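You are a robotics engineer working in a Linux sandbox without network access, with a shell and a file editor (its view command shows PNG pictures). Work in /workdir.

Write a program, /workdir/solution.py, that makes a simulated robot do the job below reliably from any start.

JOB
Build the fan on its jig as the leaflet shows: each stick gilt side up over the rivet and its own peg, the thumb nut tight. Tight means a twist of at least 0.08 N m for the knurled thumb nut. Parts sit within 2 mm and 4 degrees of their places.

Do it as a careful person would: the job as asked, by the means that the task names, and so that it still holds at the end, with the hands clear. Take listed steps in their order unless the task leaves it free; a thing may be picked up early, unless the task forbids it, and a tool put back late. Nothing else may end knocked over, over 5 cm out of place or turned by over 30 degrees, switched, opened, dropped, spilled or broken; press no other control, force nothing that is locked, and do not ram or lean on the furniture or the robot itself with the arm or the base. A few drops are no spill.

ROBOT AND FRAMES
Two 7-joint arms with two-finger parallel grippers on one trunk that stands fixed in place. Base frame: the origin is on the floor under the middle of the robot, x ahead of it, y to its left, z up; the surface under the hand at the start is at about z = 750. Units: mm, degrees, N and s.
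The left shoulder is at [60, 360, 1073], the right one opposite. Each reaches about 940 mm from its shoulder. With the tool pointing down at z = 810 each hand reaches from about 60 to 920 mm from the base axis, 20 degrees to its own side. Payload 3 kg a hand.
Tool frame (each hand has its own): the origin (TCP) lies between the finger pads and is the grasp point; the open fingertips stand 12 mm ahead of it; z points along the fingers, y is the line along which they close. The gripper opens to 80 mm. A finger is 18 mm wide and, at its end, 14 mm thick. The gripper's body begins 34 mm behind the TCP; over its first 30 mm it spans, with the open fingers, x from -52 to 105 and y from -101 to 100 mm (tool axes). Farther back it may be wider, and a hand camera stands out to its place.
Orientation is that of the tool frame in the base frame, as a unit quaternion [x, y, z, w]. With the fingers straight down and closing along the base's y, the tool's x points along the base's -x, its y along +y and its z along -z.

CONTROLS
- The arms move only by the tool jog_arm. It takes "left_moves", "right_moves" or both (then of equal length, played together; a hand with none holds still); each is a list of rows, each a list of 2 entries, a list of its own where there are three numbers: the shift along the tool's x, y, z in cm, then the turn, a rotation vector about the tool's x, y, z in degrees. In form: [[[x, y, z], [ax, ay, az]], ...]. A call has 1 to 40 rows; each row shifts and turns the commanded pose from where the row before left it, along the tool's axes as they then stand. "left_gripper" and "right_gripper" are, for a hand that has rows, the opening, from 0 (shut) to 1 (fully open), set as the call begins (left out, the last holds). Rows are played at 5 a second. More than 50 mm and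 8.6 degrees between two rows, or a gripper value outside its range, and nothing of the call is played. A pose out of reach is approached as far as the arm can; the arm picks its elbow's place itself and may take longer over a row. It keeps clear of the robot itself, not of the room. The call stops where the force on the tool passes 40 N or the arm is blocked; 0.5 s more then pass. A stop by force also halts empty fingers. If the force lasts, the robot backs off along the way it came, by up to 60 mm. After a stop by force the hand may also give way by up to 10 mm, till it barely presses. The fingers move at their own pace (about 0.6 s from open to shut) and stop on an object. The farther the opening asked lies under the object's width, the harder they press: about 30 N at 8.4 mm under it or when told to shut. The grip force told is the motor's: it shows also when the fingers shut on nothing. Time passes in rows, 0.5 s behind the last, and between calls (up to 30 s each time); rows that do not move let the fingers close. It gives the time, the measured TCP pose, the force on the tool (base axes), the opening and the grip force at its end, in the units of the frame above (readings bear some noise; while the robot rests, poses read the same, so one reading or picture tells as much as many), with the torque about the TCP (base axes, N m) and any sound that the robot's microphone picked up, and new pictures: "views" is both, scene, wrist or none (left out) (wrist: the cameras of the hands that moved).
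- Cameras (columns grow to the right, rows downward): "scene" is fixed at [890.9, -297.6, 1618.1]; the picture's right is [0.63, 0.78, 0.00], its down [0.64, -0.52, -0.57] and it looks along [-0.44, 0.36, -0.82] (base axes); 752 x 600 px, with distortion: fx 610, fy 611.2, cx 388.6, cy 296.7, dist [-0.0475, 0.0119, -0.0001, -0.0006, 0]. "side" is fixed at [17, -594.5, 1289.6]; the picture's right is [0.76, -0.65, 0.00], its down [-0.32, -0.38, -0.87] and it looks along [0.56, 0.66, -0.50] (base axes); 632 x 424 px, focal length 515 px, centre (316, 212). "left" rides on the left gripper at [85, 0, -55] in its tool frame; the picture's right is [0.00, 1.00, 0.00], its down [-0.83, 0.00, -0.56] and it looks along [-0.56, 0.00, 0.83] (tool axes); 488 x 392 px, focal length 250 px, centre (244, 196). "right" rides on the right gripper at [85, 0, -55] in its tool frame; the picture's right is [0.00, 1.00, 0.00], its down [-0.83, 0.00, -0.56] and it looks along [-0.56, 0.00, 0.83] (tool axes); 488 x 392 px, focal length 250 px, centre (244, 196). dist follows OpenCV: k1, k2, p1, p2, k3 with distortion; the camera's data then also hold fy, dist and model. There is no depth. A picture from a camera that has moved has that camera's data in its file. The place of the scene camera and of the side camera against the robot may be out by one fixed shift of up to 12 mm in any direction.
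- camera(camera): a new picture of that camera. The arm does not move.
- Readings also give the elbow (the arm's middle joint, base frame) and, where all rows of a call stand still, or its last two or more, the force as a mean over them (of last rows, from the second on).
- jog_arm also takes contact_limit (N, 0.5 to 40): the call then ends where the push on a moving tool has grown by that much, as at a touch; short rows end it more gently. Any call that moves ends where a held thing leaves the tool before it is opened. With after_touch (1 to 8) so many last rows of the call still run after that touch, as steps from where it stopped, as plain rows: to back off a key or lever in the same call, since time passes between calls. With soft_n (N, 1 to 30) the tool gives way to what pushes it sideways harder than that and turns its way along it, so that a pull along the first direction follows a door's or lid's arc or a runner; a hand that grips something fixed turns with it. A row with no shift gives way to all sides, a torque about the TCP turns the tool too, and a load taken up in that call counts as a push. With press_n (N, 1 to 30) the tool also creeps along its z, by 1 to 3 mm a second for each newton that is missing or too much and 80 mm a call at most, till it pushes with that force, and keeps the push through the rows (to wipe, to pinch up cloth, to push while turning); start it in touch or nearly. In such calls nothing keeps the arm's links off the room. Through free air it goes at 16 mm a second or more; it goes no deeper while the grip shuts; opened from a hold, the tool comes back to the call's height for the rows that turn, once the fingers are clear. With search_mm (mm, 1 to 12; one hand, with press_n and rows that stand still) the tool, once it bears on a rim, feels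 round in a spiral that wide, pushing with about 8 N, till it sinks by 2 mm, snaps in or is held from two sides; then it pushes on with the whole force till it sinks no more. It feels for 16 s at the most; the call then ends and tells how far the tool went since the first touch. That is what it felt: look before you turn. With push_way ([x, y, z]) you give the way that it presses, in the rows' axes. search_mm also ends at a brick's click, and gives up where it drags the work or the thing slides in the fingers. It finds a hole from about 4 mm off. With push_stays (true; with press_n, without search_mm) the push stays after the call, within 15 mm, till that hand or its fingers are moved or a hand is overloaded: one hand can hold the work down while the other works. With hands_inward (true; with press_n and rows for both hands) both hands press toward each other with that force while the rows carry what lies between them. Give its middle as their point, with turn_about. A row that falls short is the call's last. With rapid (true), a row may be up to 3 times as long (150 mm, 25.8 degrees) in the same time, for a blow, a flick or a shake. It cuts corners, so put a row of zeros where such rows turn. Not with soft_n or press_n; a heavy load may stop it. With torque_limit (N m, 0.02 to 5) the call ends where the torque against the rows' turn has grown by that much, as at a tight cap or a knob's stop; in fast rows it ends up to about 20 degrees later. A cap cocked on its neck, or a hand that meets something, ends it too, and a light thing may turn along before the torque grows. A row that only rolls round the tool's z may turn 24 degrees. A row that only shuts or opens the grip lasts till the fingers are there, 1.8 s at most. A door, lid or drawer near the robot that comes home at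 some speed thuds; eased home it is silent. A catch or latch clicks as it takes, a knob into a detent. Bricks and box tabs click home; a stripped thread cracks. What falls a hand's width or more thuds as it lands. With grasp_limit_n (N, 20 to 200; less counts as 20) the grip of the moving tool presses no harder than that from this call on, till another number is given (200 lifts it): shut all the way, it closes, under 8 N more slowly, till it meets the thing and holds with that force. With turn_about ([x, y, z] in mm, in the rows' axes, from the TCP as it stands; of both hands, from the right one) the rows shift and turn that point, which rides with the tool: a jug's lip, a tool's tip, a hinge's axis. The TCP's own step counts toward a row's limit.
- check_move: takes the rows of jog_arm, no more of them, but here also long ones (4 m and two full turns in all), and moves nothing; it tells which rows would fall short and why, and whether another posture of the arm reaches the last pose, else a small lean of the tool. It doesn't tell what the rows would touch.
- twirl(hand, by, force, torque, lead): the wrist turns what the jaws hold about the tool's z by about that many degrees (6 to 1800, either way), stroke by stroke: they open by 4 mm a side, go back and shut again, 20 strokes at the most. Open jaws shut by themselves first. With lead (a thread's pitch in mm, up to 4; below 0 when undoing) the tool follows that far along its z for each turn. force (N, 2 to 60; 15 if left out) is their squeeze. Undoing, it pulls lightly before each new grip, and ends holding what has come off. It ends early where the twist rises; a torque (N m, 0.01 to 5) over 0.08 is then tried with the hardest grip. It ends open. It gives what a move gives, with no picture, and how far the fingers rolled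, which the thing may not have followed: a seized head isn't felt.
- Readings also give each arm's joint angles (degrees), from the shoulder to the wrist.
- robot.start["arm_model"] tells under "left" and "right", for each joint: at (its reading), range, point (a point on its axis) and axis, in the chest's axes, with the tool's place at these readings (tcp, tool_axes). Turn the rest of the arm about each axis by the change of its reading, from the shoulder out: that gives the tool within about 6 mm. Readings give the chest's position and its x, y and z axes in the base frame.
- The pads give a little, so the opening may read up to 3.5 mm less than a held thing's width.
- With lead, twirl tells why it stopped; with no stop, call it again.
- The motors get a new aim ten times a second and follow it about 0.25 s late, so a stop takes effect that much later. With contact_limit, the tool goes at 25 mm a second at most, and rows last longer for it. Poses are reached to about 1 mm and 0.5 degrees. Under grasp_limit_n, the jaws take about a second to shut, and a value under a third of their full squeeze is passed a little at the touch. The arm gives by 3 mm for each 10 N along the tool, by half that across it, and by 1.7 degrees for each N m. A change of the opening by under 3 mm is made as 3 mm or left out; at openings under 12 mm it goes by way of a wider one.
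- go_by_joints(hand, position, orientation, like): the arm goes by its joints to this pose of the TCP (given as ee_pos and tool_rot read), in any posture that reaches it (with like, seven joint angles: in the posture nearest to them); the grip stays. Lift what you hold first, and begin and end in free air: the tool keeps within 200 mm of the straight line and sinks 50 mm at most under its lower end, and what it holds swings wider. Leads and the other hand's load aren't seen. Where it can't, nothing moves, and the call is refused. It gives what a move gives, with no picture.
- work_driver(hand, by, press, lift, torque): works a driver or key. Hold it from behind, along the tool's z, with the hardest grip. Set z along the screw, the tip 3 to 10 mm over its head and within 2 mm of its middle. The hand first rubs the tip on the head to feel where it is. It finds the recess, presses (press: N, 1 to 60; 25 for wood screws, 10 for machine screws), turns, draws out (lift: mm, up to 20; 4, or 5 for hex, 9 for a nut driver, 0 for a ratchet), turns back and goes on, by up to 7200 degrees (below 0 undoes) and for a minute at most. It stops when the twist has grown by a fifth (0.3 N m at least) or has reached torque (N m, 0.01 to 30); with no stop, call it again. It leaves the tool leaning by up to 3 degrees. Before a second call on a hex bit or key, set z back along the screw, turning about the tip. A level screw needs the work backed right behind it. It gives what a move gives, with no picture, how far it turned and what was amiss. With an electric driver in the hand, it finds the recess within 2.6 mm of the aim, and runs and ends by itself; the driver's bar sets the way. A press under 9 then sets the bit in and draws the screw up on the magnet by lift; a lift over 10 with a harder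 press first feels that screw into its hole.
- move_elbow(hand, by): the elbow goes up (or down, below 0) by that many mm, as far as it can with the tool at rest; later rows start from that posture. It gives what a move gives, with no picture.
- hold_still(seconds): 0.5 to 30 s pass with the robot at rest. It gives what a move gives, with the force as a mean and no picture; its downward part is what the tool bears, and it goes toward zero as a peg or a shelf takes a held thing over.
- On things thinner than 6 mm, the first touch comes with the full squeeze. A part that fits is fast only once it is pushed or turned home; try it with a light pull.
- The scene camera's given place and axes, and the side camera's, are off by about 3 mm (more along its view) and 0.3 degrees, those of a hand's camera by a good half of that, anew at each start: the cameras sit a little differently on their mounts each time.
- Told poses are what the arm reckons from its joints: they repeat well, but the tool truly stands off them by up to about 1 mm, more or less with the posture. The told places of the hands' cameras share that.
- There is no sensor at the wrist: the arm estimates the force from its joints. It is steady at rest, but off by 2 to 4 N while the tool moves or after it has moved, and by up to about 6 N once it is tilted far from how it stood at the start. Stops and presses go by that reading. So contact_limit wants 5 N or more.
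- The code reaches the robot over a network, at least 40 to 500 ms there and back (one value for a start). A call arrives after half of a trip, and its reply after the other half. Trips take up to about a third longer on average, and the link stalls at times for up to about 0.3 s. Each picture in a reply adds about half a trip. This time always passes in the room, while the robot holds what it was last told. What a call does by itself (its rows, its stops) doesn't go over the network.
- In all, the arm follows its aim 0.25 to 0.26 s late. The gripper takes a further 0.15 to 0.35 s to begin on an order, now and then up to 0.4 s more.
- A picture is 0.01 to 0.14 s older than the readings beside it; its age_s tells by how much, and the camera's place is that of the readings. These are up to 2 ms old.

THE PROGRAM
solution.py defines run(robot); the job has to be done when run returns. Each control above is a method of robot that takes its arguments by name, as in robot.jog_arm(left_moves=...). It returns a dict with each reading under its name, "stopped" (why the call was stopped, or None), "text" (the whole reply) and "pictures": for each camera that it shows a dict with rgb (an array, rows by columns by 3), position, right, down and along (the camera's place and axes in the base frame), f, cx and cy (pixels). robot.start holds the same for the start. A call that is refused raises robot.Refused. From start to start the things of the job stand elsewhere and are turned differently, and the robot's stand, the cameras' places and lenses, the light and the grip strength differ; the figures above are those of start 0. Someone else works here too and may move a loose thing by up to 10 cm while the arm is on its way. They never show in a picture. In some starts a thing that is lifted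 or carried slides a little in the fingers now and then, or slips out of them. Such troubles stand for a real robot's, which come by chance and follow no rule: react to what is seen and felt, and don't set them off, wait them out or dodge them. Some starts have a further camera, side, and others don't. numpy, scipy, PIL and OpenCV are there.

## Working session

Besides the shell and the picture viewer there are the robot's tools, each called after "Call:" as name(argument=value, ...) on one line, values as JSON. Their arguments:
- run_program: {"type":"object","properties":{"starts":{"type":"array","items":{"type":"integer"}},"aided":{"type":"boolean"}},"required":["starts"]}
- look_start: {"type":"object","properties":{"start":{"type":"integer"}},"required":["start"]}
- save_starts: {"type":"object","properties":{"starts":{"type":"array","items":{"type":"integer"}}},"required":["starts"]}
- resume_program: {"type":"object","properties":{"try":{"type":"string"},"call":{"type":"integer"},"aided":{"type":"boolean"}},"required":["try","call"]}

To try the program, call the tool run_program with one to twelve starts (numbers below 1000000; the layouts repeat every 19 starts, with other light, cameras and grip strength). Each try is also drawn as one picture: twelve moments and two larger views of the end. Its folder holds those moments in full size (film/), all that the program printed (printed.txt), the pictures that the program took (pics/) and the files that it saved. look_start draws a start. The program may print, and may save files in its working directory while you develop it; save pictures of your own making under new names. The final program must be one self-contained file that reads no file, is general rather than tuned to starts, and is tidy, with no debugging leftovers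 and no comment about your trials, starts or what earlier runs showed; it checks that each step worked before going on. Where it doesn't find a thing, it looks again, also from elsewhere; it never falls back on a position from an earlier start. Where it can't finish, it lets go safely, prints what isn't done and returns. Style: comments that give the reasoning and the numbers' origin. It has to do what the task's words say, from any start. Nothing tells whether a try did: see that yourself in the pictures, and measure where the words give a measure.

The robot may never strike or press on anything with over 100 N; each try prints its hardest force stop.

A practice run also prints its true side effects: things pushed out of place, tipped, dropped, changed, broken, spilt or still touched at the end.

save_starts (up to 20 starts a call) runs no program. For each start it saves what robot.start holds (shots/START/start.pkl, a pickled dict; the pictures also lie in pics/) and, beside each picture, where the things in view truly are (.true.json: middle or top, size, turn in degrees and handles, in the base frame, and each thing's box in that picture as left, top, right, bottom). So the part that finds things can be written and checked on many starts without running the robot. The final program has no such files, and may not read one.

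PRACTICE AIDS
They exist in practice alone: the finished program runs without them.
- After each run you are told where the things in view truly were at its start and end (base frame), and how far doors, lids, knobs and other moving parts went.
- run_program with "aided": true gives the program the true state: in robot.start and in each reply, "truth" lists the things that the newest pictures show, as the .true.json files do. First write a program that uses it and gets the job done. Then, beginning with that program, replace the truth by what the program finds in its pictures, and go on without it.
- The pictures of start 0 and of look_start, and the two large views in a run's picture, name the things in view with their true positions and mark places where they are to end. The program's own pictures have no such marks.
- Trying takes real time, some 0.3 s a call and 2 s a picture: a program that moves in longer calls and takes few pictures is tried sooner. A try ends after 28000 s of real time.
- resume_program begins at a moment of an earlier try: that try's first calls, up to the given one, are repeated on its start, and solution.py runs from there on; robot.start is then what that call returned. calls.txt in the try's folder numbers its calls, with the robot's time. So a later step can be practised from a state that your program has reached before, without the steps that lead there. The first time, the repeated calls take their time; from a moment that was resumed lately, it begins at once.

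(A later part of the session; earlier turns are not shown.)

```bash
cd /workdir && cat src/35_search.py
```

```text
# ----------------------------------------------------------------------------------------------
# Finding things whose place is not known
# ----------------------------------------------------------------------------------------------

def edge_field(views, z, cell):
    """A map of the edges at height z, each cell from the view that is most nearly above it.

    A cell holds a complex number: its size says how clear the edge is (0 to 1), and its angle is
    twice the edge's, so that it doesn't matter which side is the brighter. Also gives the map's corner.
    """
    places = np.array([view.camera.pos for view in views])
    reach = 1.1 * (places[:, 2:] - z)
    low, high = (places[:, :2] - reach).min(axis=0), (places[:, :2] + reach).max(axis=0)
    x, y = np.meshgrid(np.arange(low[0], high[0], cell), np.arange(low[1], high[1], cell), indexing="ij")
    points = np.dstack([x, y, np.full_like(x, z)])
    field, nearest = np.zeros(x.shape, np.complex64), np.full(x.shape, np.inf)
    for view in views:
        pixels = view.project(points)
        blur = 0.5 * cell * view.focal / (view.camera.pos[2] - z)
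        light = np.log(sample(cv2.GaussianBlur(view.rgb, (0, 0), blur), pixels) + 15)
        slope = cv2.Sobel(light, -1, 0, 1) / 8 + 1j * cv2.Sobel(light, -1, 1, 0) / 8
        edge = np.sum(slope ** 2, axis=2)
        shown = cv2.erode(view.shows(pixels).astype(np.uint8), np.ones((5, 5))) > 0
        distance = np.where(shown, np.hypot(x - view.camera.pos[0], y - view.camera.pos[1]), np.inf)
        better = distance < nearest
        # Grain and the wood's figure change the light by under 4 % a cell.
        field[better] = (edge / (np.abs(edge) + 0.06 ** 2))[better]
        nearest[better] = distance[better]
    return field, low


def find_flat(views, edges, z, cell, count, yaws=(-180.0, 180.0)):
    """The level poses at which a flat shape best matches the edges at height z, best first."""
    field, corner = edge_field(views, z, cell)
    middle = edges[:, :2].mean(axis=0)
    points, directions = edges[:, :2] - middle, np.arctan2(edges[:, 7], edges[:, 6])
    radius = np.linalg.norm(points, axis=1).max()
    pad, (rows, columns), bins = math.ceil(radius / cell), field.shape, 16
    padded = np.pad(field, pad)
    agreement = [(padded * np.exp(-2j * math.pi * k / bins)).real.astype(np.float32) for k in range(bins)]
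    best, best_yaw = np.zeros(field.shape, np.float32), np.zeros(field.shape, np.float32)
    for yaw in np.arange(*yaws, math.degrees(2 * cell / radius)):
        steps = pad + np.rint(points @ turn(z=yaw)[:2, :2].T / cell).astype(int)
        kinds = np.rint((directions + math.radians(yaw)) * bins / math.pi).astype(int) % bins
        score = np.zeros_like(best)
        for (i, j), kind in zip(steps, kinds):
            score += agreement[kind][i:i + rows, j:j + columns]
        best_yaw[score > best] = yaw
        np.maximum(best, score, out=best)
    poses = []
    for _ in range(count):
        i, j = np.unravel_index(np.argmax(best), best.shape)
        place = (*(corner + cell * np.array([i, j])), z - np.median(edges[:, 2]))
        poses.append(level(place, best_yaw[i, j]) @ Pose((*-middle, 0)))
        cv2.circle(best, (int(j), int(i)), round(14 / cell), 0, -1)
    return poses


def showing(views, pose, outline, share=0.5):
    """The views that have at least this share of a thing's outline in them."""
    points = pose.apply(outline(1000 * UP)[:, :3])
    return [view for view in views if view.shows(view.project(points)).mean() >= share]


def find_board(views):
    """The board's long side faces the robot, give or take."""
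    guess = find_flat(views, board_outline(1e5 * UP), TABLE_Z + BOARD_THICKNESS, 4.0, 1, (-30, 30))[0]
    board, share = fit_outline(board_outline, guess, views, (6, 6, 0.2, 0.02, 0.02, 2), (8, 5, 3, 2))
    return board if share > 0.45 else None


def find_jig(views, board, sticks=()):
    """The jig on the board, with these sticks (poses in its frame) on it."""
    def outline(eye):
        return jig_outline(eye, sticks)

    plate = uncovered(np.vstack([polygon_edge(PLATE, PLATE_TOP, 12),
                                 polygon_edge(square(SEAT_OUTER - 1), PLATE_TOP, 7)]), 1e5 * UP, sticks)
    fits = [fit_outline(outline, guess, showing(views, guess, outline, 0.3), (4, 4, 1, 0.05, 0.05, 2))
            for guess in find_flat(views, plate, board.pos[2] + PLATE_TOP, 3.0, 3)]
    jig, share = max(fits, key=lambda fit: fit[1])
    return jig if share > 0.55 else None


BLADE_POINTS = np.array([(x, side * (np.interp(x, *STICK_SIDE.T) - 3.5), 0)
                         for x in range(90, 171, 8) for side in (1, -1)])


def stick_colour(stick, views):
    """The blade's colour, and the share of its rim that has that colour."""
    pixels = [view.project(stick.apply(BLADE_POINTS)) for view in views]
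    tints = np.vstack([np.empty((0, 2))] + [sample(view.tint, at)[view.shows(at)]
                                            for view, at in zip(views, pixels)])
    shares = {colour: np.sum(np.linalg.norm(tints - tint, axis=1) < 0.04 + 0.3 * np.hypot(*tint))
              / max(len(tints), 1) for colour, tint in TINTS.items()}
    return max(shares.items(), key=lambda item: item[1])


def fit_loose_stick(guess, views):
    """A stick mostly lies level, which is more than pictures can tell; a fallen one may lean on something."""
    flat = fit_outline(stick_outline, guess, views, (4, 4, 1.5, 2, 0.5, 2))
    if flat[1] > 0.97:
        return flat
    free = fit_outline(stick_outline, flat[0], views, (4, 4, 4, 20, 4, 2))
    return free if free[1] > flat[1] + 0.03 else flat


def find_sticks(views, board, laid):
    """Colour and pose of each loose stick that lies open to view; `laid` are those on the jig.

    They are sought on the rails first. One that is missing there may have fallen and lie at any height
    and aslant; then only its blade is sought, which keeps its shape in the picture better.
    """
    whole = np.vstack([polygon_edge(STICK_CORNERS, 0, 6, trim=0.0), STICK_GILT[::4]])
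    searches = [(whole, RAIL_TOP + STICK_THICKNESS, 2)]
    searches += [(whole[whole[:, 0] > NECK], height, 8) for height in (3, 13, 23, 33, 43)]
    sticks = list(zip(ORDER, laid))

    def missing(colour, stick):
        same = [other for name, other in sticks if name == colour]
        return len(same) < ORDER.count(colour) and not any(
            within_stick(other.inverse().apply(stick.apply((140, 0, 0)))) for other in same)

    found = []
    for edges, height, slant in searches:
        for guess in find_flat(views, edges, board.pos[2] + height, 2.0, 24):
            seen = showing(views, guess, stick_outline, 0.6)
            if slant == 2 or missing(stick_colour(guess, seen)[0], guess):
                stick, share = fit_outline(stick_outline, guess, seen, (4, 4, 3 * slant, 2 + slant / 2, slant, 2))
                colour, filled = stick_colour(stick, seen)
                if share > 0.55 and filled > 0.6:
                    found.append((share + filled, colour, stick))
        if height in (searches[0][1], searches[-1][1]):
            for _, colour, stick in sorted(found, key=lambda item: -item[0]):
                if missing(colour, stick):
                    sticks.append((colour, fit_loose_stick(stick, showing(views, stick, stick_outline))[0]))
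            if len(sticks) == len(ORDER):
                break
    return sticks[len(laid):]


def covered(view, bodies):
    """Mask of what these convex bodies (arrays of corners) cover in a picture."""
    mask = np.zeros_like(view.free)
    for body in bodies:
        pixels = np.rint(8 * np.clip(view.project(body), -1e4, 1e4)).astype(np.int32)
        cv2.fillPoly(mask, [cv2.convexHull(pixels)], 1, shift=3)
    return mask


def centroid(mask):
    moments = cv2.moments(mask)
    return np.array([moments["m10"], moments["m01"]]) / max(moments["m00"], 1)


def brass_mask(view):
    red, blue = view.tint[..., 0], view.tint[..., 1]
    # Brass gives about 0.4 here, the kit's wood 0.1 at most.
    return (-blue - red > 0.2) & (red > -0.1) & (view.free > 0)


def brass_share(view, bodies):
    """How much of what is to be seen of these bodies has the colour of brass."""
    shape = covered(view, bodies) & view.free
    return np.sum(shape & brass_mask(view)) / max(shape.sum(), 1)


def brass_patches(view, known):
    """Place and mask of each patch in a picture that has the colour of brass and a small part's size.

    `known` are bodies that are yellow too, and are left out.
    """
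    mask = brass_mask(view) & (cv2.dilate(covered(view, known), np.ones((3, 3))) == 0)
    mask = cv2.morphologyEx(mask.astype(np.uint8), cv2.MORPH_CLOSE, np.ones((3, 3)))
    patches = []
    for contour in cv2.findContours(mask, cv2.RETR_EXTERNAL, cv2.CHAIN_APPROX_NONE)[0]:
        patch = cv2.drawContours(np.zeros_like(mask), [contour], -1, 1, -1)
        place = view.on_plane(centroid(patch), TABLE_Z + 15)
        depth = (place - view.camera.pos) @ view.camera.rot[:, 2]
        if depth > 0 and 80 < patch.sum() * (depth / view.focal) ** 2 < 900:
            patches.append((place, patch))
    return patches


def shows_bore(view, nut):
    """Whether the nut's bore is to be seen: it has under a fifth of the collar's brightness."""
    bore, collar = (np.median(sample(view.rgb[..., 0].copy(), view.project(nut.apply(arc_edge((0, 0, 0), radius, 12)[:, :3]))))
                    for radius in (1.2, 4.7))
    return angle_between(nut.pos - view.camera.pos, nut.rot[:, 2]) < 70 and bore < 0.45 * collar


def resting_guesses(view, patch, ground):
    """Overlap with the patch, part and pose: the three best for each way that a small part can lie."""
    pixel = centroid(patch)
    floors = {round(ground(view.on_plane(pixel, TABLE_Z + height))) for height in (7, 16, 28, 40)}
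    kinds = collections.defaultdict(list)
    for part, floor in itertools.product((RIVET, NUT), floors):
        for rot in part.rests:
            corners = np.vstack(part.bodies) @ rot.T
            middle = (corners.min(axis=0) + corners.max(axis=0)) / 2
            z = floor + middle[2] - corners[:, 2].min()
            pose = Pose(view.on_plane(pixel, z) - middle, rot)
            shape = covered(view, [pose.apply(body) for body in part.bodies])
            pose = pose.shifted(view.on_plane(pixel, z) - view.on_plane(centroid(shape), z))
            shape = covered(view, [pose.apply(body) for body in part.bodies]) & view.free
            quarter = round(bearing(rot[:, 2]) / 90) % 4 if 30 < pose.tilt < 150 else round(pose.tilt) + 4
            kinds[part.name, floor, quarter].append((np.sum(shape & patch) / np.sum(shape | patch), part, pose))
    return [guess for kind in kinds.values() for guess in sorted(kind, key=lambda item: -item[0])[:3]]


def recognise(views, patch, ground):
    """Which small part a brass patch in the first view shows, and how it lies: (part, pose), or None.

    `ground(point)` is the height of what a thing lies on there. From one side the nut looks much the
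    same however it lies, so a guess has to hold in the second view too, and without moving.
    """
    guesses = resting_guesses(views[0], patch, ground)
    best_overlap = max(guess[0] for guess in guesses)
    fits = []
    for overlap, part, guess in guesses:
        if overlap > best_overlap - 0.15:
            first, share = fit_resting(part, guess, views[0])
            pose, other_share = fit_resting(part, first, views[1])
            moved = np.linalg.norm(pose.apply(part.middle) - first.apply(part.middle))
            score = overlap + share + other_share - moved / 30
            if part is NUT:
                score += 0.3 if shows_bore(views[0], first) or shows_bore(views[1], pose) else -0.3 * (pose.tilt > 150)
            fits.append((score, part, pose))
    score, part, pose = max(fits, key=lambda item: item[0])
    log('  recognise',len(fits),[(round(s,2),p.name,round(q.tilt),round(bearing(q.rot[:,2])),round(q.apply(p.middle)[2])) for s,p,q in sorted(fits,key=lambda i:-i[0])[:5]])
    return (part, pose) if score > 1.8 else None


def fit_resting(part, guess, view):
    """Fits a small part that lies on something: it is free to slide and turn, but hardly to tip."""
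    upright = Pose(guess.apply(part.middle))
    inner = upright.inverse() @ guess
    pose, share = fit_outline(lambda eye: placed(part.outline(inner.inverse().apply(eye)), inner),
                              upright, [view], (3, 3, 0.4, 1, 1, 8), (5, 3, 2, 1.5))
    return pose @ inner, share
```

```bash
cd /workdir && cat src/40_hand.py src/45_room.py
```

```text
# ----------------------------------------------------------------------------------------------
# Moving a hand
# ----------------------------------------------------------------------------------------------

FULL_OPENING = 80.0
FINGERTIP = 12.0           # ahead of the TCP
WRIST_MIDDLE = -45.0       # of the last joint's range, -209 to 119 degrees
ROW_MM, ROW_DEGREES = 45.0, 8.0  # just inside what a row may take


def row(shift=(0, 0, 0), spin=(0, 0, 0)):
    return [[float(mm) / 10 for mm in shift], [float(degrees) for degrees in spin]]


STILL = row()


class Trouble(Exception):
    """A step went wrong in a way that a fresh look and another go may mend."""


class OutOfReach(Trouble):
    pass


class Hand:
    def __init__(self, robot, side):
        self.robot, self.side = robot, side
        self.sign = 1 if side == "left" else -1
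        self.shoulder = np.array([60.0, 360.0 * self.sign, 1073.0])
        self.mount = CAMERA_PLACE
        self.load = None  # what the hand holds, and its pose in the tool frame
        self.note(robot.start)

    def note(self, reply):
        self.reply = reply
        self.pose = Pose(reply[f"{self.side}_ee_pos"],
                         Rotation.from_quat(reply[f"{self.side}_tool_rot"]).as_matrix())
        self.opening = reply[f"{self.side}_width"]
        self.force = np.array(reply[f"{self.side}_force"])
        self.joints = reply[f"{self.side}_joint angles"]
        self.stopped = reply.get("stopped")

    def jog(self, rows, opening=None, **options):
        if opening is not None:
            options[f"{self.side}_gripper"] = float(np.clip(opening / FULL_OPENING, 0, 1))
        for first in range(0, len(rows), 40):
            self.note(self.robot.jog_arm(**{f"{self.side}_moves": rows[first:first + 40],
                                            "views": "none", **options}))
            if self.stopped:
                break

    def look(self):
        """A picture taken at rest."""
        self.jog([STILL] * 2, views="wrist")
        return View(self.reply["pictures"][self.side], self.pose.pos, self.mount, self.opening)

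    def set_opening(self, opening, **options):
        self.jog([STILL] * 6, opening, **options)

    def check_grip(self):
        if self.opening < 2.0:
            self.load = None
            raise Trouble(f"the {self.side} hand has lost what it held")

    def release(self, opening):
        self.set_opening(opening)
        self.load = None
        self.move(self.pose.raised(40), step=15)

    def easy_heading(self, pose, wrist=WRIST_MIDDLE):
        """The heading at which the last joint would read `wrist`: it reads against the arm's bearing."""
        return bearing(pose.pos - self.shoulder) + self.sign * wrist

    def strain(self, pose):
        """How far (degrees) the last joint would stand from the middle of its range at a pose."""
        return abs(wrap(heading_and_swing(pose.rot)[0] - self.easy_heading(pose)))

    def windings(self, goals):
        """The numbers of whole turns, best first, that can be added on the way through these goals.

        The last joint goes 164 degrees either way, and the elbow can add about 45 to that.
        """
        heading = self.easy_heading(self.pose, self.joints[6])
        for pose in (self.pose, *goals):
            heading += wrap(heading_and_swing(pose.rot)[0] - heading)
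        strain = {turns: abs(heading + 360 * turns - self.easy_heading(goals[-1])) for turns in (0, -1, 1)}
        return sorted((turns for turns in strain if strain[turns] < 210),
                      key=lambda turns: strain[turns] + 35 * abs(turns))

    def rows(self, goals, step=ROW_MM, turns=0):
        """Rows along straight legs through the goals, with whole turns added on the third or last leg."""
        rows, here = [], self.pose
        for leg, goal in enumerate(goals):
            start, (heading, swing) = here, heading_and_swing(here.rot)
            to_heading, to_swing = heading_and_swing(goal.rot)
            spin = wrap(to_heading - heading) + 360 * turns * (leg == min(2, len(goals) - 1))
            angle = abs(spin) + np.linalg.norm(to_swing - swing)
            count = max(1, math.ceil(max(start.gap(goal)[0] / step,
                                         angle / ROW_DEGREES / max(step / ROW_MM, 1))))
            for share in np.arange(1, count + 1) / count:
                there = Pose(start.pos + share * (goal.pos - start.pos),
                             turn(z=heading + share * spin) @ turn(*(swing + share * (to_swing - swing))) @ DOWN)
                change, here = here.inverse() @ there, there
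                rows.append(row(change.pos, rotation_vector(change.rot)))
        return rows

    def reaches(self, goals, turns=0):
        reply = self.robot.check_move(**{f"{self.side}_moves": self.rows(goals, 4 * ROW_MM, turns)})
        if 'short' in reply['text']: log('    check',turns,reply['text'][:300])
        return f"{self.side} hand would fall short" not in reply

    def winding(self, goals):
        """The whole turns with which the hand gets through these goals; None if it doesn't."""
        return next((turns for turns in self.windings(goals) if self.reaches(goals, turns)), None)

    def move(self, *goals, step=ROW_MM, turns=0, **options):
        self.jog(self.rows(goals, step, turns) + [STILL] * 2, **options)

    def settle(self, goal, point=(0, 0, 0), rounds=5):
        """Takes out what is left to a goal near by, for a point that is given in the tool frame.

        The arm moves in steps of 1 mm and 0.5 degrees, but has half a millimetre of slack. So a step
        too far and one back end half-way between, and the readings tell when the point is there.
        """
        for count in range(rounds):
            change = self.pose.inverse() @ goal
            spin = rotation_vector(change.rot)
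            spin = np.where(np.abs(spin) > 0.35, np.round(2 * spin) / 2, 0)
            miss = change.apply(point) - turn(*spin) @ point
            near = np.abs(miss) < np.array([0.22, 0.22, 0.55]) + 0.04 * count
            if near.all() and not spin.any():
                break
            steps = np.where(near, 0, np.sign(miss) * np.maximum(np.round(np.abs(miss)), 1))
            self.jog([row(steps, spin)] + [STILL] * 2)

    def advance(self, depth, limit=7.0, **options):
        """Goes along the fingers, slowly, and stops at a touch. Tells whether there was one."""
        depth = round(depth)
        self.jog([row((0, 0, 2))] * (depth // 2) + [row((0, 0, depth % 2)), STILL], contact_limit=limit,
                 **options)
        return self.stopped is not None

    def press(self):
        """Presses lightly on what the tool has just touched. Gives the height at which it then rests."""
        self.jog([STILL] * 4, press_n=6)
        return self.pose.pos[2]

    def lower(self, depth, limit=7.0, step=2.0, **options):
        """Goes straight down, slowly, and stops at a touch. Tells whether there was one."""
        self.jog(self.rows([self.pose.raised(-depth)], step) + [STILL], contact_limit=limit, **options)
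        return self.stopped is not None


# ----------------------------------------------------------------------------------------------
# What lies where, and how much room that leaves a hand
# ----------------------------------------------------------------------------------------------

# Heights are known to a millimetre, places to several, so room overhead counts four times.
HEADROOM = 4.0

# The lower corners and edges of the gripper's body, the block behind it, the camera and the wrist.
HAND_BODY = np.array([(x, y, z) for x in (-22, 22) for y in range(-104, 105, 26) for z in (-32, -66, -110)]
                     + [(-54, y, z) for y in (-20, 0, 20) for z in (-43, -85)]
                     + [(x, y, z) for x, z in ((60, -50), (100, -48), (115, -69)) for y in (-17, 17)]
                     + list(lathe(((46, -110), (46, -170)), 8)), float)


def finger_points(opening):
    """The fingertips, over the whole of their way from this opening to a small part."""
    return np.array([(x, side * y, z) for x in (-9, 0, 9) for side in (1, -1) for z in (FINGERTIP, -5)
                     for y in np.linspace(8, opening / 2 + 14, 4)])


def block(pose, corners, top):
    """A convex block that stands on the table, as planes; its top is `top` over the pose's own level.

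    The largest of the planes' values at a point is the point's distance.
    """
    lid = HEADROOM * wall(pose.apply(top * UP), pose.rot[:, 2])
    corners = pose.apply(np.column_stack([corners, np.zeros(len(corners))]))[:, :2]
    normals = unit(np.roll(corners, -1, axis=0) - corners)[:, ::-1] * [1, -1]
    return np.vstack([np.column_stack([normals, np.zeros(len(corners)), -np.sum(normals * corners, axis=1)]), lid])


def wall(point, normal):
    return np.append(normal, -np.dot(point, normal))[None]


def distance_to(blocks, points):
    return np.min([np.max(points @ planes[:, :3].T + planes[:, 3], axis=-1) for planes in blocks], axis=0)


def height_of(blocks, points, margin=0.0):
    """The top of the highest block at each of these places."""
    points = np.asarray(points)[..., :2]
    return np.max([np.where(np.all(points @ planes[:-1, :2].T + planes[:-1, 3] < margin, axis=-1),
                            -(points @ planes[-1, :2] + planes[-1, 3]) / planes[-1, 2], 0)
                   for planes in blocks], axis=0)


STICK_PIECES = (np.array([(-12, -8), (NECK, -8), (NECK, 8), (-12, 8)]),
                np.array([(NECK, -7), (152, -23), (175, -13), (175, 13), (152, 23), (NECK, 7)]))


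class Room:
    def __init__(self, board, jig, laid):
        self.board, self.jig = board, jig
        self.laid = laid  # poses, in the jig's frame, of the sticks that are on it
        self.sticks = []  # colour and pose of the loose sticks
        self.smalls = {}  # poses of the rivet and the nut, by name, while they lie loose
        self.rivet_in, self.nut_on = True, len(laid) == len(ORDER)  # till a close look tells otherwise

    @property
    def felt(self):
        return self.board.pos[2]

    def stick_poses(self):
        return [pose for _, pose in self.sticks] + [self.jig @ place for place in self.laid]

    def floors(self, wanted=None):
        """What a thing can lie on; `wanted` is a pose of a thing that is to be left out."""
        blocks = [HEADROOM * wall((self.felt - BOARD_THICKNESS) * UP, UP),
                  block(self.board, square(1.0) * BOARD_HALF, 0), block(self.jig, PLATE, SEAT_FLOOR)]
        blocks += [block(self.board, rail, RAIL_TOP) for rail in RAILS]
        return blocks + [block(pose, piece, 0) for pose in self.stick_poses() if pose is not wanted
                         for piece in STICK_PIECES]

    def ground(self, point):
        return float(height_of(self.floors(), point))

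    def solids(self, wanted=None):
        """The floors and all that stands on them."""
        top = SEAT_FLOOR + RIVET_LENGTH + NUT_HEIGHT * self.nut_on if self.rivet_in else SEAT_TOP
        blocks = self.floors(wanted) + [block(self.jig, square(SEAT_OUTER), top)]
        for shoulder in map(peg_shoulder, range(len(ORDER))):
            blocks.append(block(self.jig, square(PEG_RADIUS) + shoulder[:2], shoulder[2] + PIN_HEIGHT))
        for part in (RIVET, NUT):
            if self.smalls.get(part.name, wanted) is not wanted:
                corners = self.smalls[part.name].apply(np.vstack(part.bodies))
                size = np.ptp(corners, axis=0)
                blocks.append(block(Pose(corners.min(axis=0) + size / 2), square(0.5) * size[:2], size[2] / 2))
        return blocks

    def walls(self):
        """The leaflet leans back behind the board, and furniture may stand close to its ends."""
        leaflet = wall(self.board.apply((BOARD_HALF[0] + 20, 0, -BOARD_THICKNESS)),
                       self.board.rot @ turn(y=27) @ (-1, 0, 0))
        return [leaflet] + [wall(self.board.apply((0, side * (BOARD_HALF[1] + 25), 0)),
                                 self.board.rot @ (0, -side, 0)) for side in (1, -1)]

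    def room_for(self, points, tools, wanted=None):
        """The least room, in mm, that points of the tool have at each of these tool poses."""
        places = np.array([tool.apply(points) for tool in tools])
        return distance_to(self.solids(wanted) + self.walls(), places).min(axis=1)

    def clearance(self, tools, opening, wanted=None):
        """The fingers always come close to what they pick from, so the body's room counts on from there."""
        fingers, body = (self.room_for(points, tools, wanted) for points in (finger_points(opening), HAND_BODY))
        return np.where(fingers < 4, np.minimum(fingers, body), np.minimum(body, 20))

    def rack_places(self):
        """Poses at which a stick would lie across the rails, and the room that each leaves round it."""
        places = [self.board @ level((x, side * 215, RAIL_TOP + STICK_THICKNESS), side * 90)
                  for side in (1, -1) for x in range(-130, 136, 5)]
        rim = np.array([place.apply(STICK_RIMS[::5, :3]) - 6 * UP for place in places])
        return places, distance_to(self.solids()[3 + len(RAILS):], rim).min(axis=1)

    def yellow_things(self):
        """Bodies that could be taken for a brass part: the pegs, the seat and the sticks' blades."""
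        bodies = [self.jig.apply(lathe(((9, PLATE_TOP - shoulder[2]), (9, 0), (4, PIN_HEIGHT + 2)), 8) + shoulder)
                  for shoulder in map(peg_shoulder, range(len(ORDER)))]
        side = [(x, y, z) for x in (SEAT_INNER - 0.5, SEAT_OUTER + 1) for y in (-SEAT_OUTER - 1, SEAT_OUTER + 1)
                for z in (SEAT_FLOOR, SEAT_TOP)]
        bodies += [(self.jig @ level((0, 0, 0), yaw)).apply(side) for yaw in (0, 90, 180, 270)]
        if self.rivet_in:
            bodies.append(self.jig.apply(lathe(((12, SEAT_TOP), (6, SEAT_FLOOR + RIVET_LENGTH + 3)), 8)))
        colours = [colour for colour, _ in self.sticks] + list(ORDER)
        for colour, pose in zip(colours, self.stick_poses()):
            margin = 1.15 if colour == "yellow" else 0.0
            blade = [(152 + 1.1 * (x - 152), margin * y, 0) for x, y in STICK_PIECES[1]]
            bodies.append(pose.apply(blade + [(x, y, 0) for x, _, half in DIAMONDS for y in (-half, half)]))
        return bodies

    def on_table(self, point):
        """Whether a point lies on the board or on the strip of table around it."""
        return np.all(np.abs(self.board.inverse().apply(point)[:2]) < BOARD_HALF + (55, 40))

    def turning_room(self, pose):
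        """The nearest pose at which a hand with a stick in it can turn right round."""
        local = self.board.inverse().apply(pose.pos)
        local[:2] = np.clip(local[:2], (-110, -280), (60, 280))
        return Pose(self.board.apply(local), pose.rot)
```

```bash
cd /workdir && sed -n 1,370p src/50_job.py
```

```text
# ----------------------------------------------------------------------------------------------
# The job
# ----------------------------------------------------------------------------------------------

# From here the hand cameras, looking straight down, cover the table within the arms' reach.
SURVEY = {"right": ((620, -220), (420, -220)), "left": ((620, 420), (620, 100), (420, 100), (420, 420))}
SURVEY_HEIGHT = 1090.0
# Each new go at a step that failed looks from somewhere else.
SHIFTS = ((0, 0), (0, -30), (-40, 0), (30, -60), (-30, -60), (40, 0), (0, -90), (-60, -30))
LOOK_HEIGHT = 48.0  # of the TCP over its grasp, for the last look at a part
SMALL_OPENING, STICK_OPENING = 32.0, 34.0
# Leans at which the block behind the gripper, and the camera, come within 5 mm of the table.
STEEPEST = (-50.0, 31.0)
# A stick is held by its shank, this far from the hole, with the fingertips this far under its face.
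STICK_GRIP, GRIP_DEPTH = 44, 3.7
LEDGE = 24.2  # height over the rivet's foot at which the thread ends on the thicker, plain shank
# Pitch and roll that take a stick past that ledge: at 13 degrees the 2 mm wall of its hole overhangs by
# the ledge's width, and at 19 the hole gets too narrow. LEAN_ON is the play and the arm's scatter.
TILTS, LEAN_ON = [(15, 15), (15, -15), (11, 11), (11, -11), (15, 0)], 1.6
THREAD_PITCH = 0.8
TIGHT, TIGHTENING = 0.08, 0.25  # N m: what the job asks, and what is put on, for a margin
# Offsets at which the rivet's head, with its half a millimetre of play, is tried in the seat.
SEARCH = ((0, 0), (-0.6, 0), (0.6, 0), (0, 0.6), (0, -0.6), (-1.2, 0), (1.2, 0))


def overhead(x, y, z):
    """The tool pose that has the camera at this place, looking straight down."""
    rot = facing(0, -CAMERA_LEAN)
    return Pose((x, y, z) - rot @ CAMERA_PLACE, rot)


def fingertip_depth(rot):
    """How far the fingertips' lowest corner lies under the TCP."""
    return -(finger_points(0) @ rot[2]).min()


def over_ledge(ledge, held, height, pitch=0.0, roll=0.0, lean=0.0):
    """The tool pose that has a stick's hole this high over the ledge, tilted about the hole's middle."""
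    middle = Pose((-lean, -np.sign(roll) * lean, height + STICK_THICKNESS / 2), turn(y=-pitch) @ turn(x=roll))
    return ledge @ middle @ Pose(STICK_THICKNESS / 2 * UP) @ held.inverse()


def past_ledge(ledge, held, pitch, roll, steps=5):
    """Tool poses that take a stick from the rivet's thread down onto its thicker, plain shank.

    The hole has 0.7 mm of play on the thread but only 0.25 on the shank, which is less than the arm
    keeps to. So the stick is tilted and leant against the thread: the upper edge of the hole then
    touches, and that holds the lower edge just clear of the ledge. The rivet rocks a little.
    """
    shares = np.arange(1, steps + 1) / steps
    way = ([(3.5, k * pitch, k * roll, k * LEAN_ON) for k in shares]
           + [(3.5 - 4.9 * k, pitch, roll, LEAN_ON) for k in shares]
           + [(-2.2 + 0.8 * k, 4 + k * (pitch - 4), k * roll, k * LEAN_ON) for k in 1 - shares])
    return [over_ledge(ledge, held, *station) for station in way]


def twist_reached(stopped):
    """The torque at which twirl says that it ended."""
    if stopped and "rose to the torque" in stopped:
        return TIGHTENING
    told = re.search(r"about ([\d.]+) N m", stopped or "")
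    return float(told[1]) if told else 0.0


class Builder:
    def __init__(self, robot):
        self.robot = robot
        self.hands = [Hand(robot, "left"), Hand(robot, "right")]
        self.room = None
        self.count, self.nut_tight = 0, False  # count: sticks laid
        self.tried = []  # grasps that came to nothing

    # -- getting about ---------------------------------------------------------------------------

    def route(self, hand, goal, hang=FINGERTIP):
        """Up, across and down to a goal. The third leg, on which the hand turns, is where there is room.

        `hang` is how far the load hangs under the TCP. It is carried low, so that a fall is short.
        """
        height = self.room.felt + SEAT_FLOOR + RIVET_LENGTH + 10 + hang
        start, end = (pose.raised(max(0.0, height - pose.pos[2])) for pose in (hand.pose, goal))
        if hand.windings([goal]) != [0] or start.gap(end)[1] > 10 or abs(start.pos[2] - end.pos[2]) > 60:
            return [start, self.room.turning_room(start), self.room.turning_room(end), end, goal]
        return [start, start, end, end, goal]

    def travel(self, hand, goal, hang=FINGERTIP, above=0.0, then=(), **options):
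        """Goes to a place `above` a goal, in such a way that the goal and the poses `then` stay in reach."""
        goal, then = goal.raised(above), [goal, *then]
        route = self.route(hand, goal, hang)
        turns = hand.winding([*route, *then])
        if turns is not None:
            hand.move(*route, turns=turns, **options)
            if hand.stopped:
                raise Trouble(f"the {hand.side} hand was {hand.stopped}")
        if turns is None or hand.pose.gap(goal)[0] > 5 or hand.pose.gap(goal)[1] > 3:
            raise OutOfReach(f"the {hand.side} hand does not get there")

    def park(self, hand):
        place = self.room.board.apply((0, hand.sign * (BOARD_HALF[1] + 10), 0))
        goal = Pose((420, place[1], 1050), facing(0))
        if hand.pose.gap(goal)[0] > 20:
            route = self.route(hand, goal)
            hand.move(*route, turns=hand.windings(route)[0])

    def choose(self, tools, merits, hands=None, hang=FINGERTIP):
        """The hand, and the number of the best of these tool poses that it reaches.

        Poses with a merit of 1 or less are left out, and so are those close to one that was out of reach.
        The other hand is taken out of the way.
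        """
        costs = {}
        for hand in self.hands if hands is None else hands:
            strain = np.array([hand.strain(tool) for tool in tools])
            stretch = np.linalg.norm(tools[np.argmax(merits)].pos - hand.shoulder)
            costs[hand] = strain / 100 + np.maximum(strain - 135, 0) / 3 + stretch / 40 - merits
        usable = np.flatnonzero(np.asarray(merits) > 1)
        for hand in sorted(costs, key=lambda hand: costs[hand].min()) if len(usable) else ():
            self.park(next(other for other in self.hands if other is not hand))
            failed = []
            for index in usable[np.argsort(costs[hand][usable])]:
                if len(failed) < 40 and not tools[index].near(failed, 30, 18):
                    if hand.winding(self.route(hand, tools[index], hang)) is not None:
                        return hand, index
                    failed.append(tools[index])
        raise OutOfReach("no hand can get there")

    # -- looking round ---------------------------------------------------------------------------

    def survey(self, shift=(0, 0)):
        """Finds everything afresh from above, then has a close look at each small brass thing."""
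        views = []
        for hand in reversed(self.hands):
            own = []
            for place in SURVEY[hand.side]:
                goal = overhead(*np.add(place, shift), SURVEY_HEIGHT)
                hand.move(goal, turns=hand.windings([goal])[0], opening=FULL_OPENING)
                own.append(hand.look())
            if hand.mount is CAMERA_PLACE:
                mount = camera_mount(own)
                if mount is None:
                    raise Trouble(f"the {hand.side} camera does not show its fingers")
                hand.mount = mount
            for view in own:
                view.camera.pos = view.tool.apply(hand.mount)
            views += own
        laid = [stick_place(index) for index in range(self.count)]
        board = find_board(views)
        jig = board and find_jig(views, board, laid)
        if not jig:
            raise Trouble("the board or the jig is not to be seen")
        self.room = room = Room(board, jig, laid)
        room.sticks = find_sticks(views, board, [jig @ place for place in laid])
        if self.count == 0:
            room.rivet_in = self.rivet_stands()
        elif self.count == len(ORDER):
            room.nut_on = self.nut_height(self.look_at_seat()) is not None
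        spots = []
        for view in views:
            for place, _ in brass_patches(view, room.yellow_things()):
                if room.on_table(place) and all(np.linalg.norm(place - spot) > 20 for spot in spots):
                    spots.append(place)
        log('SURVEY',P(board),P(jig),[(c,round(q.pos[2]),round(q.tilt)) for c,q in room.sticks],spots,[h.mount for h in self.hands])
        for spot in spots:
            if len(room.smalls) + room.rivet_in + room.nut_on < 2 and all(
                    np.linalg.norm(pose.pos - spot) > 25 for pose in room.smalls.values()):
                self.inspect(spot)

    def look_closely(self, point, before=None):
        """A view, from as near as there is room, of a small thing that stands on this point.

        If it can be, it is taken across the view `before`.
        """
        tools = [Pose(point + (NUT.grip_height + LOOK_HEIGHT) * UP - back * turn(z=heading)[:, 0],
                      facing(heading, lean)) for heading in range(0, 360, 15) for lean, back in ((0, 0), (20, 9))]
        merits = self.room.clearance(tools, SMALL_OPENING) - np.tile((0, 5), 24)
        if before:
            merits *= [1 - abs(tool.gap(before.tool)[1] - 80) / 100 for tool in tools]
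        hand, index = self.choose(tools, merits)
        self.travel(hand, tools[index], opening=SMALL_OPENING)
        return hand.look()

    def inspect(self, spot):
        """Looks at a place from close by and from two sides, and notes the small parts that lie there."""
        room = self.room
        point = np.append(spot[:2], room.ground(spot))
        try:
            view = self.look_closely(point)
            patches = [patch for place, patch in brass_patches(view, room.yellow_things())
                       if room.on_table(place) and np.linalg.norm(place - spot) < 25]
            views = [view, self.look_closely(point, view)] if patches else []
        except OutOfReach:
            return
        for patch in patches:
            found = recognise(views, patch, room.ground)
            if found:
                room.smalls[found[0].name] = found[1]
                log('FOUND',found[0].name,P(found[1])); tlog(found[0].name)

    def check_jig(self, view, stick=None):
        """Takes the jig's place from a close view, which a further stick may partly hide."""
        room = self.room
        cover = [room.jig.inverse() @ stick] if stick else []
        jig, share = fit_outline(lambda eye: jig_outline(eye, room.laid, cover), room.jig, [view],
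                                 (3, 3, 1.0, 0.1, 0.1, 1))
        log('  jig',P(jig),round(share,2))
        if share < 0.5:
            raise Trouble("the jig is not where it was")
        room.jig = level(jig.pos, jig.yaw)

    def check_rivet(self, view):
        """The pose of the rivet in its seat, where it has half a millimetre of play."""
        foot = max(HEAD_HEIGHT, stick_place(self.count).pos[2] - SEAT_FLOOR - STICK_THICKNESS) + 0.5
        seat = self.room.jig.raised(SEAT_FLOOR)
        rivet, share = fit_outline(lambda eye: shank_outline(eye, foot), seat, [view],
                                   (0.4, 0.4, 0.05, 0.05, 0.05, 0.05), (3, 2, 1.5))
        log('  rivet',(seat.inverse()@rivet).pos,round(share,2))
        if share < 0.4:
            raise Trouble("the rivet does not stand in its seat")
        return rivet

    def look_at_seat(self, before=None):
        view = self.look_closely(self.room.jig.apply((0, 0, SEAT_FLOOR + RIVET_LENGTH - NUT.grip_height)), before)
        self.check_jig(view)
        return view

    def rivet_stands(self, view=None):
        """Whether the bare rivet stands in its seat; cocked on the rim it would lean by 12 degrees.

        Toppled along the line of sight it looks much the same, so it is looked at from two sides.
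        """
        for second in (False, True):
            if second or not view:
                view = self.look_at_seat(view)
            seat = self.room.jig.raised(SEAT_FLOOR)
            rivet, share = fit_outline(lambda eye: shank_outline(eye, HEAD_HEIGHT), seat, [view],
                                       (1, 1, 0.3, 3, 3, 0.1))
            brass = brass_share(view, [rivet.apply(lathe(((1.5, HEAD_HEIGHT), (1.5, 30))))])
            log('RIVET',P(seat.inverse()@rivet),round(share,2),round(brass,2)); tlog('rivet')
            if share < 0.6 or brass < 0.6 or rivet.tilt > 5:
                return False
        return True

    def nut_height(self, view):
        """How far the nut stands over the thread's end; None if it isn't on the rivet."""
        end = self.room.jig.raised(SEAT_FLOOR + LEDGE)
        nut, share = max((fit_outline(nut_outline, end.raised(height), [view], (0.5, 0.5, 3, 1, 1, 0.1))
                          for height in (0, 5)), key=lambda fit: fit[1])
        brass = brass_share(view, [nut.apply(NUT_BODIES[0])])
        log('NUT',P(end.inverse()@nut),round(share,2),round(brass,2)); tlog('nut')
        return nut.pos[2] - end.pos[2] if share > 0.6 and brass > 0.4 else None

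    # -- the rivet and the nut -------------------------------------------------------------------

    def grasp_at(self, part, pose, rot, offset=0.0):
        """The tool pose that holds a small part low down, `offset` along the pads from their middle."""
        floor = pose.apply(np.vstack(part.bodies))[:, 2].min()
        if pose.tilt < 30:
            point, height = pose.apply((0, 0, part.grip_height)), part.grip_height - FINGERTIP
        else:
            point, height = pose.apply(part.middle) - 3 * rot[:, 2], 1.5
        return Pose((*(point + offset * rot[:, 0])[:2], floor + height + fingertip_depth(rot)), rot)

    def pick_small(self, part, grasps, merits):
        """Takes a small part by the best of these grasps. Returns the hand and the part's pose in it."""
        room, pose = self.room, self.room.smalls[part.name]
        grasps = grasps + [grasp.raised(4) for grasp in grasps]  # in case something low is in the way
        merits = np.append(merits, merits - 8) - [60 * grasp.near(self.tried, 6, 25) for grasp in grasps]
        clearance = room.clearance(grasps, SMALL_OPENING, pose)
        hand, index = self.choose(grasps, np.where(clearance > 1.5, clearance + merits + 80, 0))
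        log('PICK',part.name,hand.side,P(grasps[index]),heading_and_swing(grasps[index].rot),clearance[index])
        self.tried.append(grasps[index])
        self.travel(hand, grasps[index], above=LOOK_HEIGHT, opening=SMALL_OPENING)
        seen, share = fit_resting(part, pose, hand.look())
        log('  seen',P(seen),round(share,2)); tlog(part.name)
        if share < 0.5:
            raise Trouble(f"the {part.name} is not where it was")
        grasp = grasps[index].shifted((seen.apply(part.middle) - pose.apply(part.middle)) * (1, 1, 0))
        hand.move(grasp.raised(16))
        hand.settle(grasp.raised(16), rounds=1)
        hand.lower(hand.pose.pos[2] - grasp.pos[2])
        if hand.pose.pos[2] > grasp.pos[2] + 4:
            raise Trouble(f"the fingers met something beside the {part.name}")
        hand.set_opening(0)
        held = hand.pose.inverse() @ seen
        held.pos[1] -= held.apply(part.middle)[1]  # the pads have centred it
        del room.smalls[part.name]
        hand.load = part, held
        hand.move(hand.pose.raised(15), step=8)
        hand.check_grip()
        self.tried = []
        return hand, held

    def put_small(self, hand, lean):
        """Sets the small part in a hand down on open felt, with the hand at this lean.

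        The place leaves room to take the part again at the steepest leans, along the way its axis lies.
        """
        room, (part, held) = self.room, hand.load
        across = 90 if abs(held.rot[1, 2]) > 0.7 else 0
        places = room.board.apply([(x, y, 0) for x in range(-150, 151, 25) for y in range(-200, 201, 25)])
        others = room.solids()[2:] + room.walls()
        places = places[distance_to(others, places) > 35]
        tools, room_left = [], []
        for heading in range(0, 360, 30):
            rot = facing(heading + across, lean)
            lowest = max(fingertip_depth(rot), -(held.apply(np.vstack(part.bodies)) @ rot[2]).min())
            offset = (rot @ held.apply(part.middle)) * (1, 1, 0) - (lowest + 0.5) * UP
            puts = [Pose(place - offset, rot) for place in places]
            steep = [[Pose(place + (2 + fingertip_depth(rot)) * UP, rot) for place in places]
                     for rot in (facing(heading, extreme) for extreme in STEEPEST)]
            tools += puts
            room_left.append(np.min([room.clearance(poses, SMALL_OPENING)
                                     for poses in ([put.raised(1.5) for put in puts], *steep)], axis=0))
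        ways = np.array([tool.gap(hand.pose)[0] for tool in tools])
        _, index = self.choose(tools, np.concatenate(room_left) - ways / 200, [hand], RIVET_LENGTH)
        log('PUT',part.name,P(tools[index]),heading_and_swing(tools[index].rot),np.concatenate(room_left)[index])
        self.travel(hand, tools[index], RIVET_LENGTH, above=12)
        hand.check_grip()
        hand.lower(12)
        spot = (hand.pose @ held).apply(part.middle)
        hand.release(SMALL_OPENING)
        return spot

    def fetch_small(self, part):
        """Takes a small part upright, with the fingers straight down and on its axis.

        One that lies on its side or upside down is first turned up, a quarter turn at a time, by
        taking it at one steepest lean and setting it down at the other. One that is hemmed in is first
        moved to open felt.
        """
        for _ in range(6):
            if part.name not in self.room.smalls:
                raise Trouble(f"the {part.name} is not to be seen")
            pose = self.room.smalls[part.name]
            axis, lying = pose.rot[:, 2], 30 < pose.tilt < 150
            if lying:
                skews = [(side + skew, -abs(skew) / 4) for side in (0, 180) for skew in (-12, -6, 0, 6, 12)]
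                headings = [(bearing(axis) + skew, merit) for skew, merit in skews]
            else:
                headings = [(heading, 0) for heading in range(0, 360, 10)]
            options = []  # merit, orientation, offset
            for heading, merit in headings:
                options += [(merit - abs(offset) / 4, facing(heading, lean), offset)
                            for lean in (-20, 0, 20) for offset in (-4, 0, 4)]
                if pose.tilt < 30:
                    options.append((100, facing(heading), 0))
                for lean, other in (STEEPEST, STEEPEST[::-1]):
                    turned = facing(heading, other) @ facing(heading, lean).T @ axis
                    if angle_between(turned, UP) < pose.tilt - 60:
                        options.append((100 + merit, facing(heading, lean), 0))
            if lying and part is NUT:
                options += [(-2, facing(bearing(axis) + side), 0) for side in (90, -90)]
            grasps = [self.grasp_at(part, pose, rot, offset) for _, rot, offset in options]
            hand, held = self.pick_small(part, grasps, np.array([option[0] for option in options]))
            lean = -heading_and_swing(hand.pose.rot)[1][1]
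            if pose.tilt < 30 and abs(lean) < 5 and abs(held.pos[0]) < 2.5:
                return hand, held
            if not -30 < lean < 25:
                lean = STEEPEST[int(lean < 0)]
            self.inspect(self.put_small(hand, lean))
        raise Trouble(f"the {part.name} does not stand up")

    def check_small(self, hand, view, doubt=0.7):
        """Where the rivet or the nut sits in the fingers; `doubt` is that of its height there, in mm."""
        hand.check_grip()
        part, held = hand.load
        pose, share = fit_outline(part.outline, view.tool @ held, [view], (1.5, 1, doubt, 0.5, 1, 4), (6, 4, 2, 1.5))
        log('  held',P(held),'->',P(view.tool.inverse()@pose),round(share,2))
```

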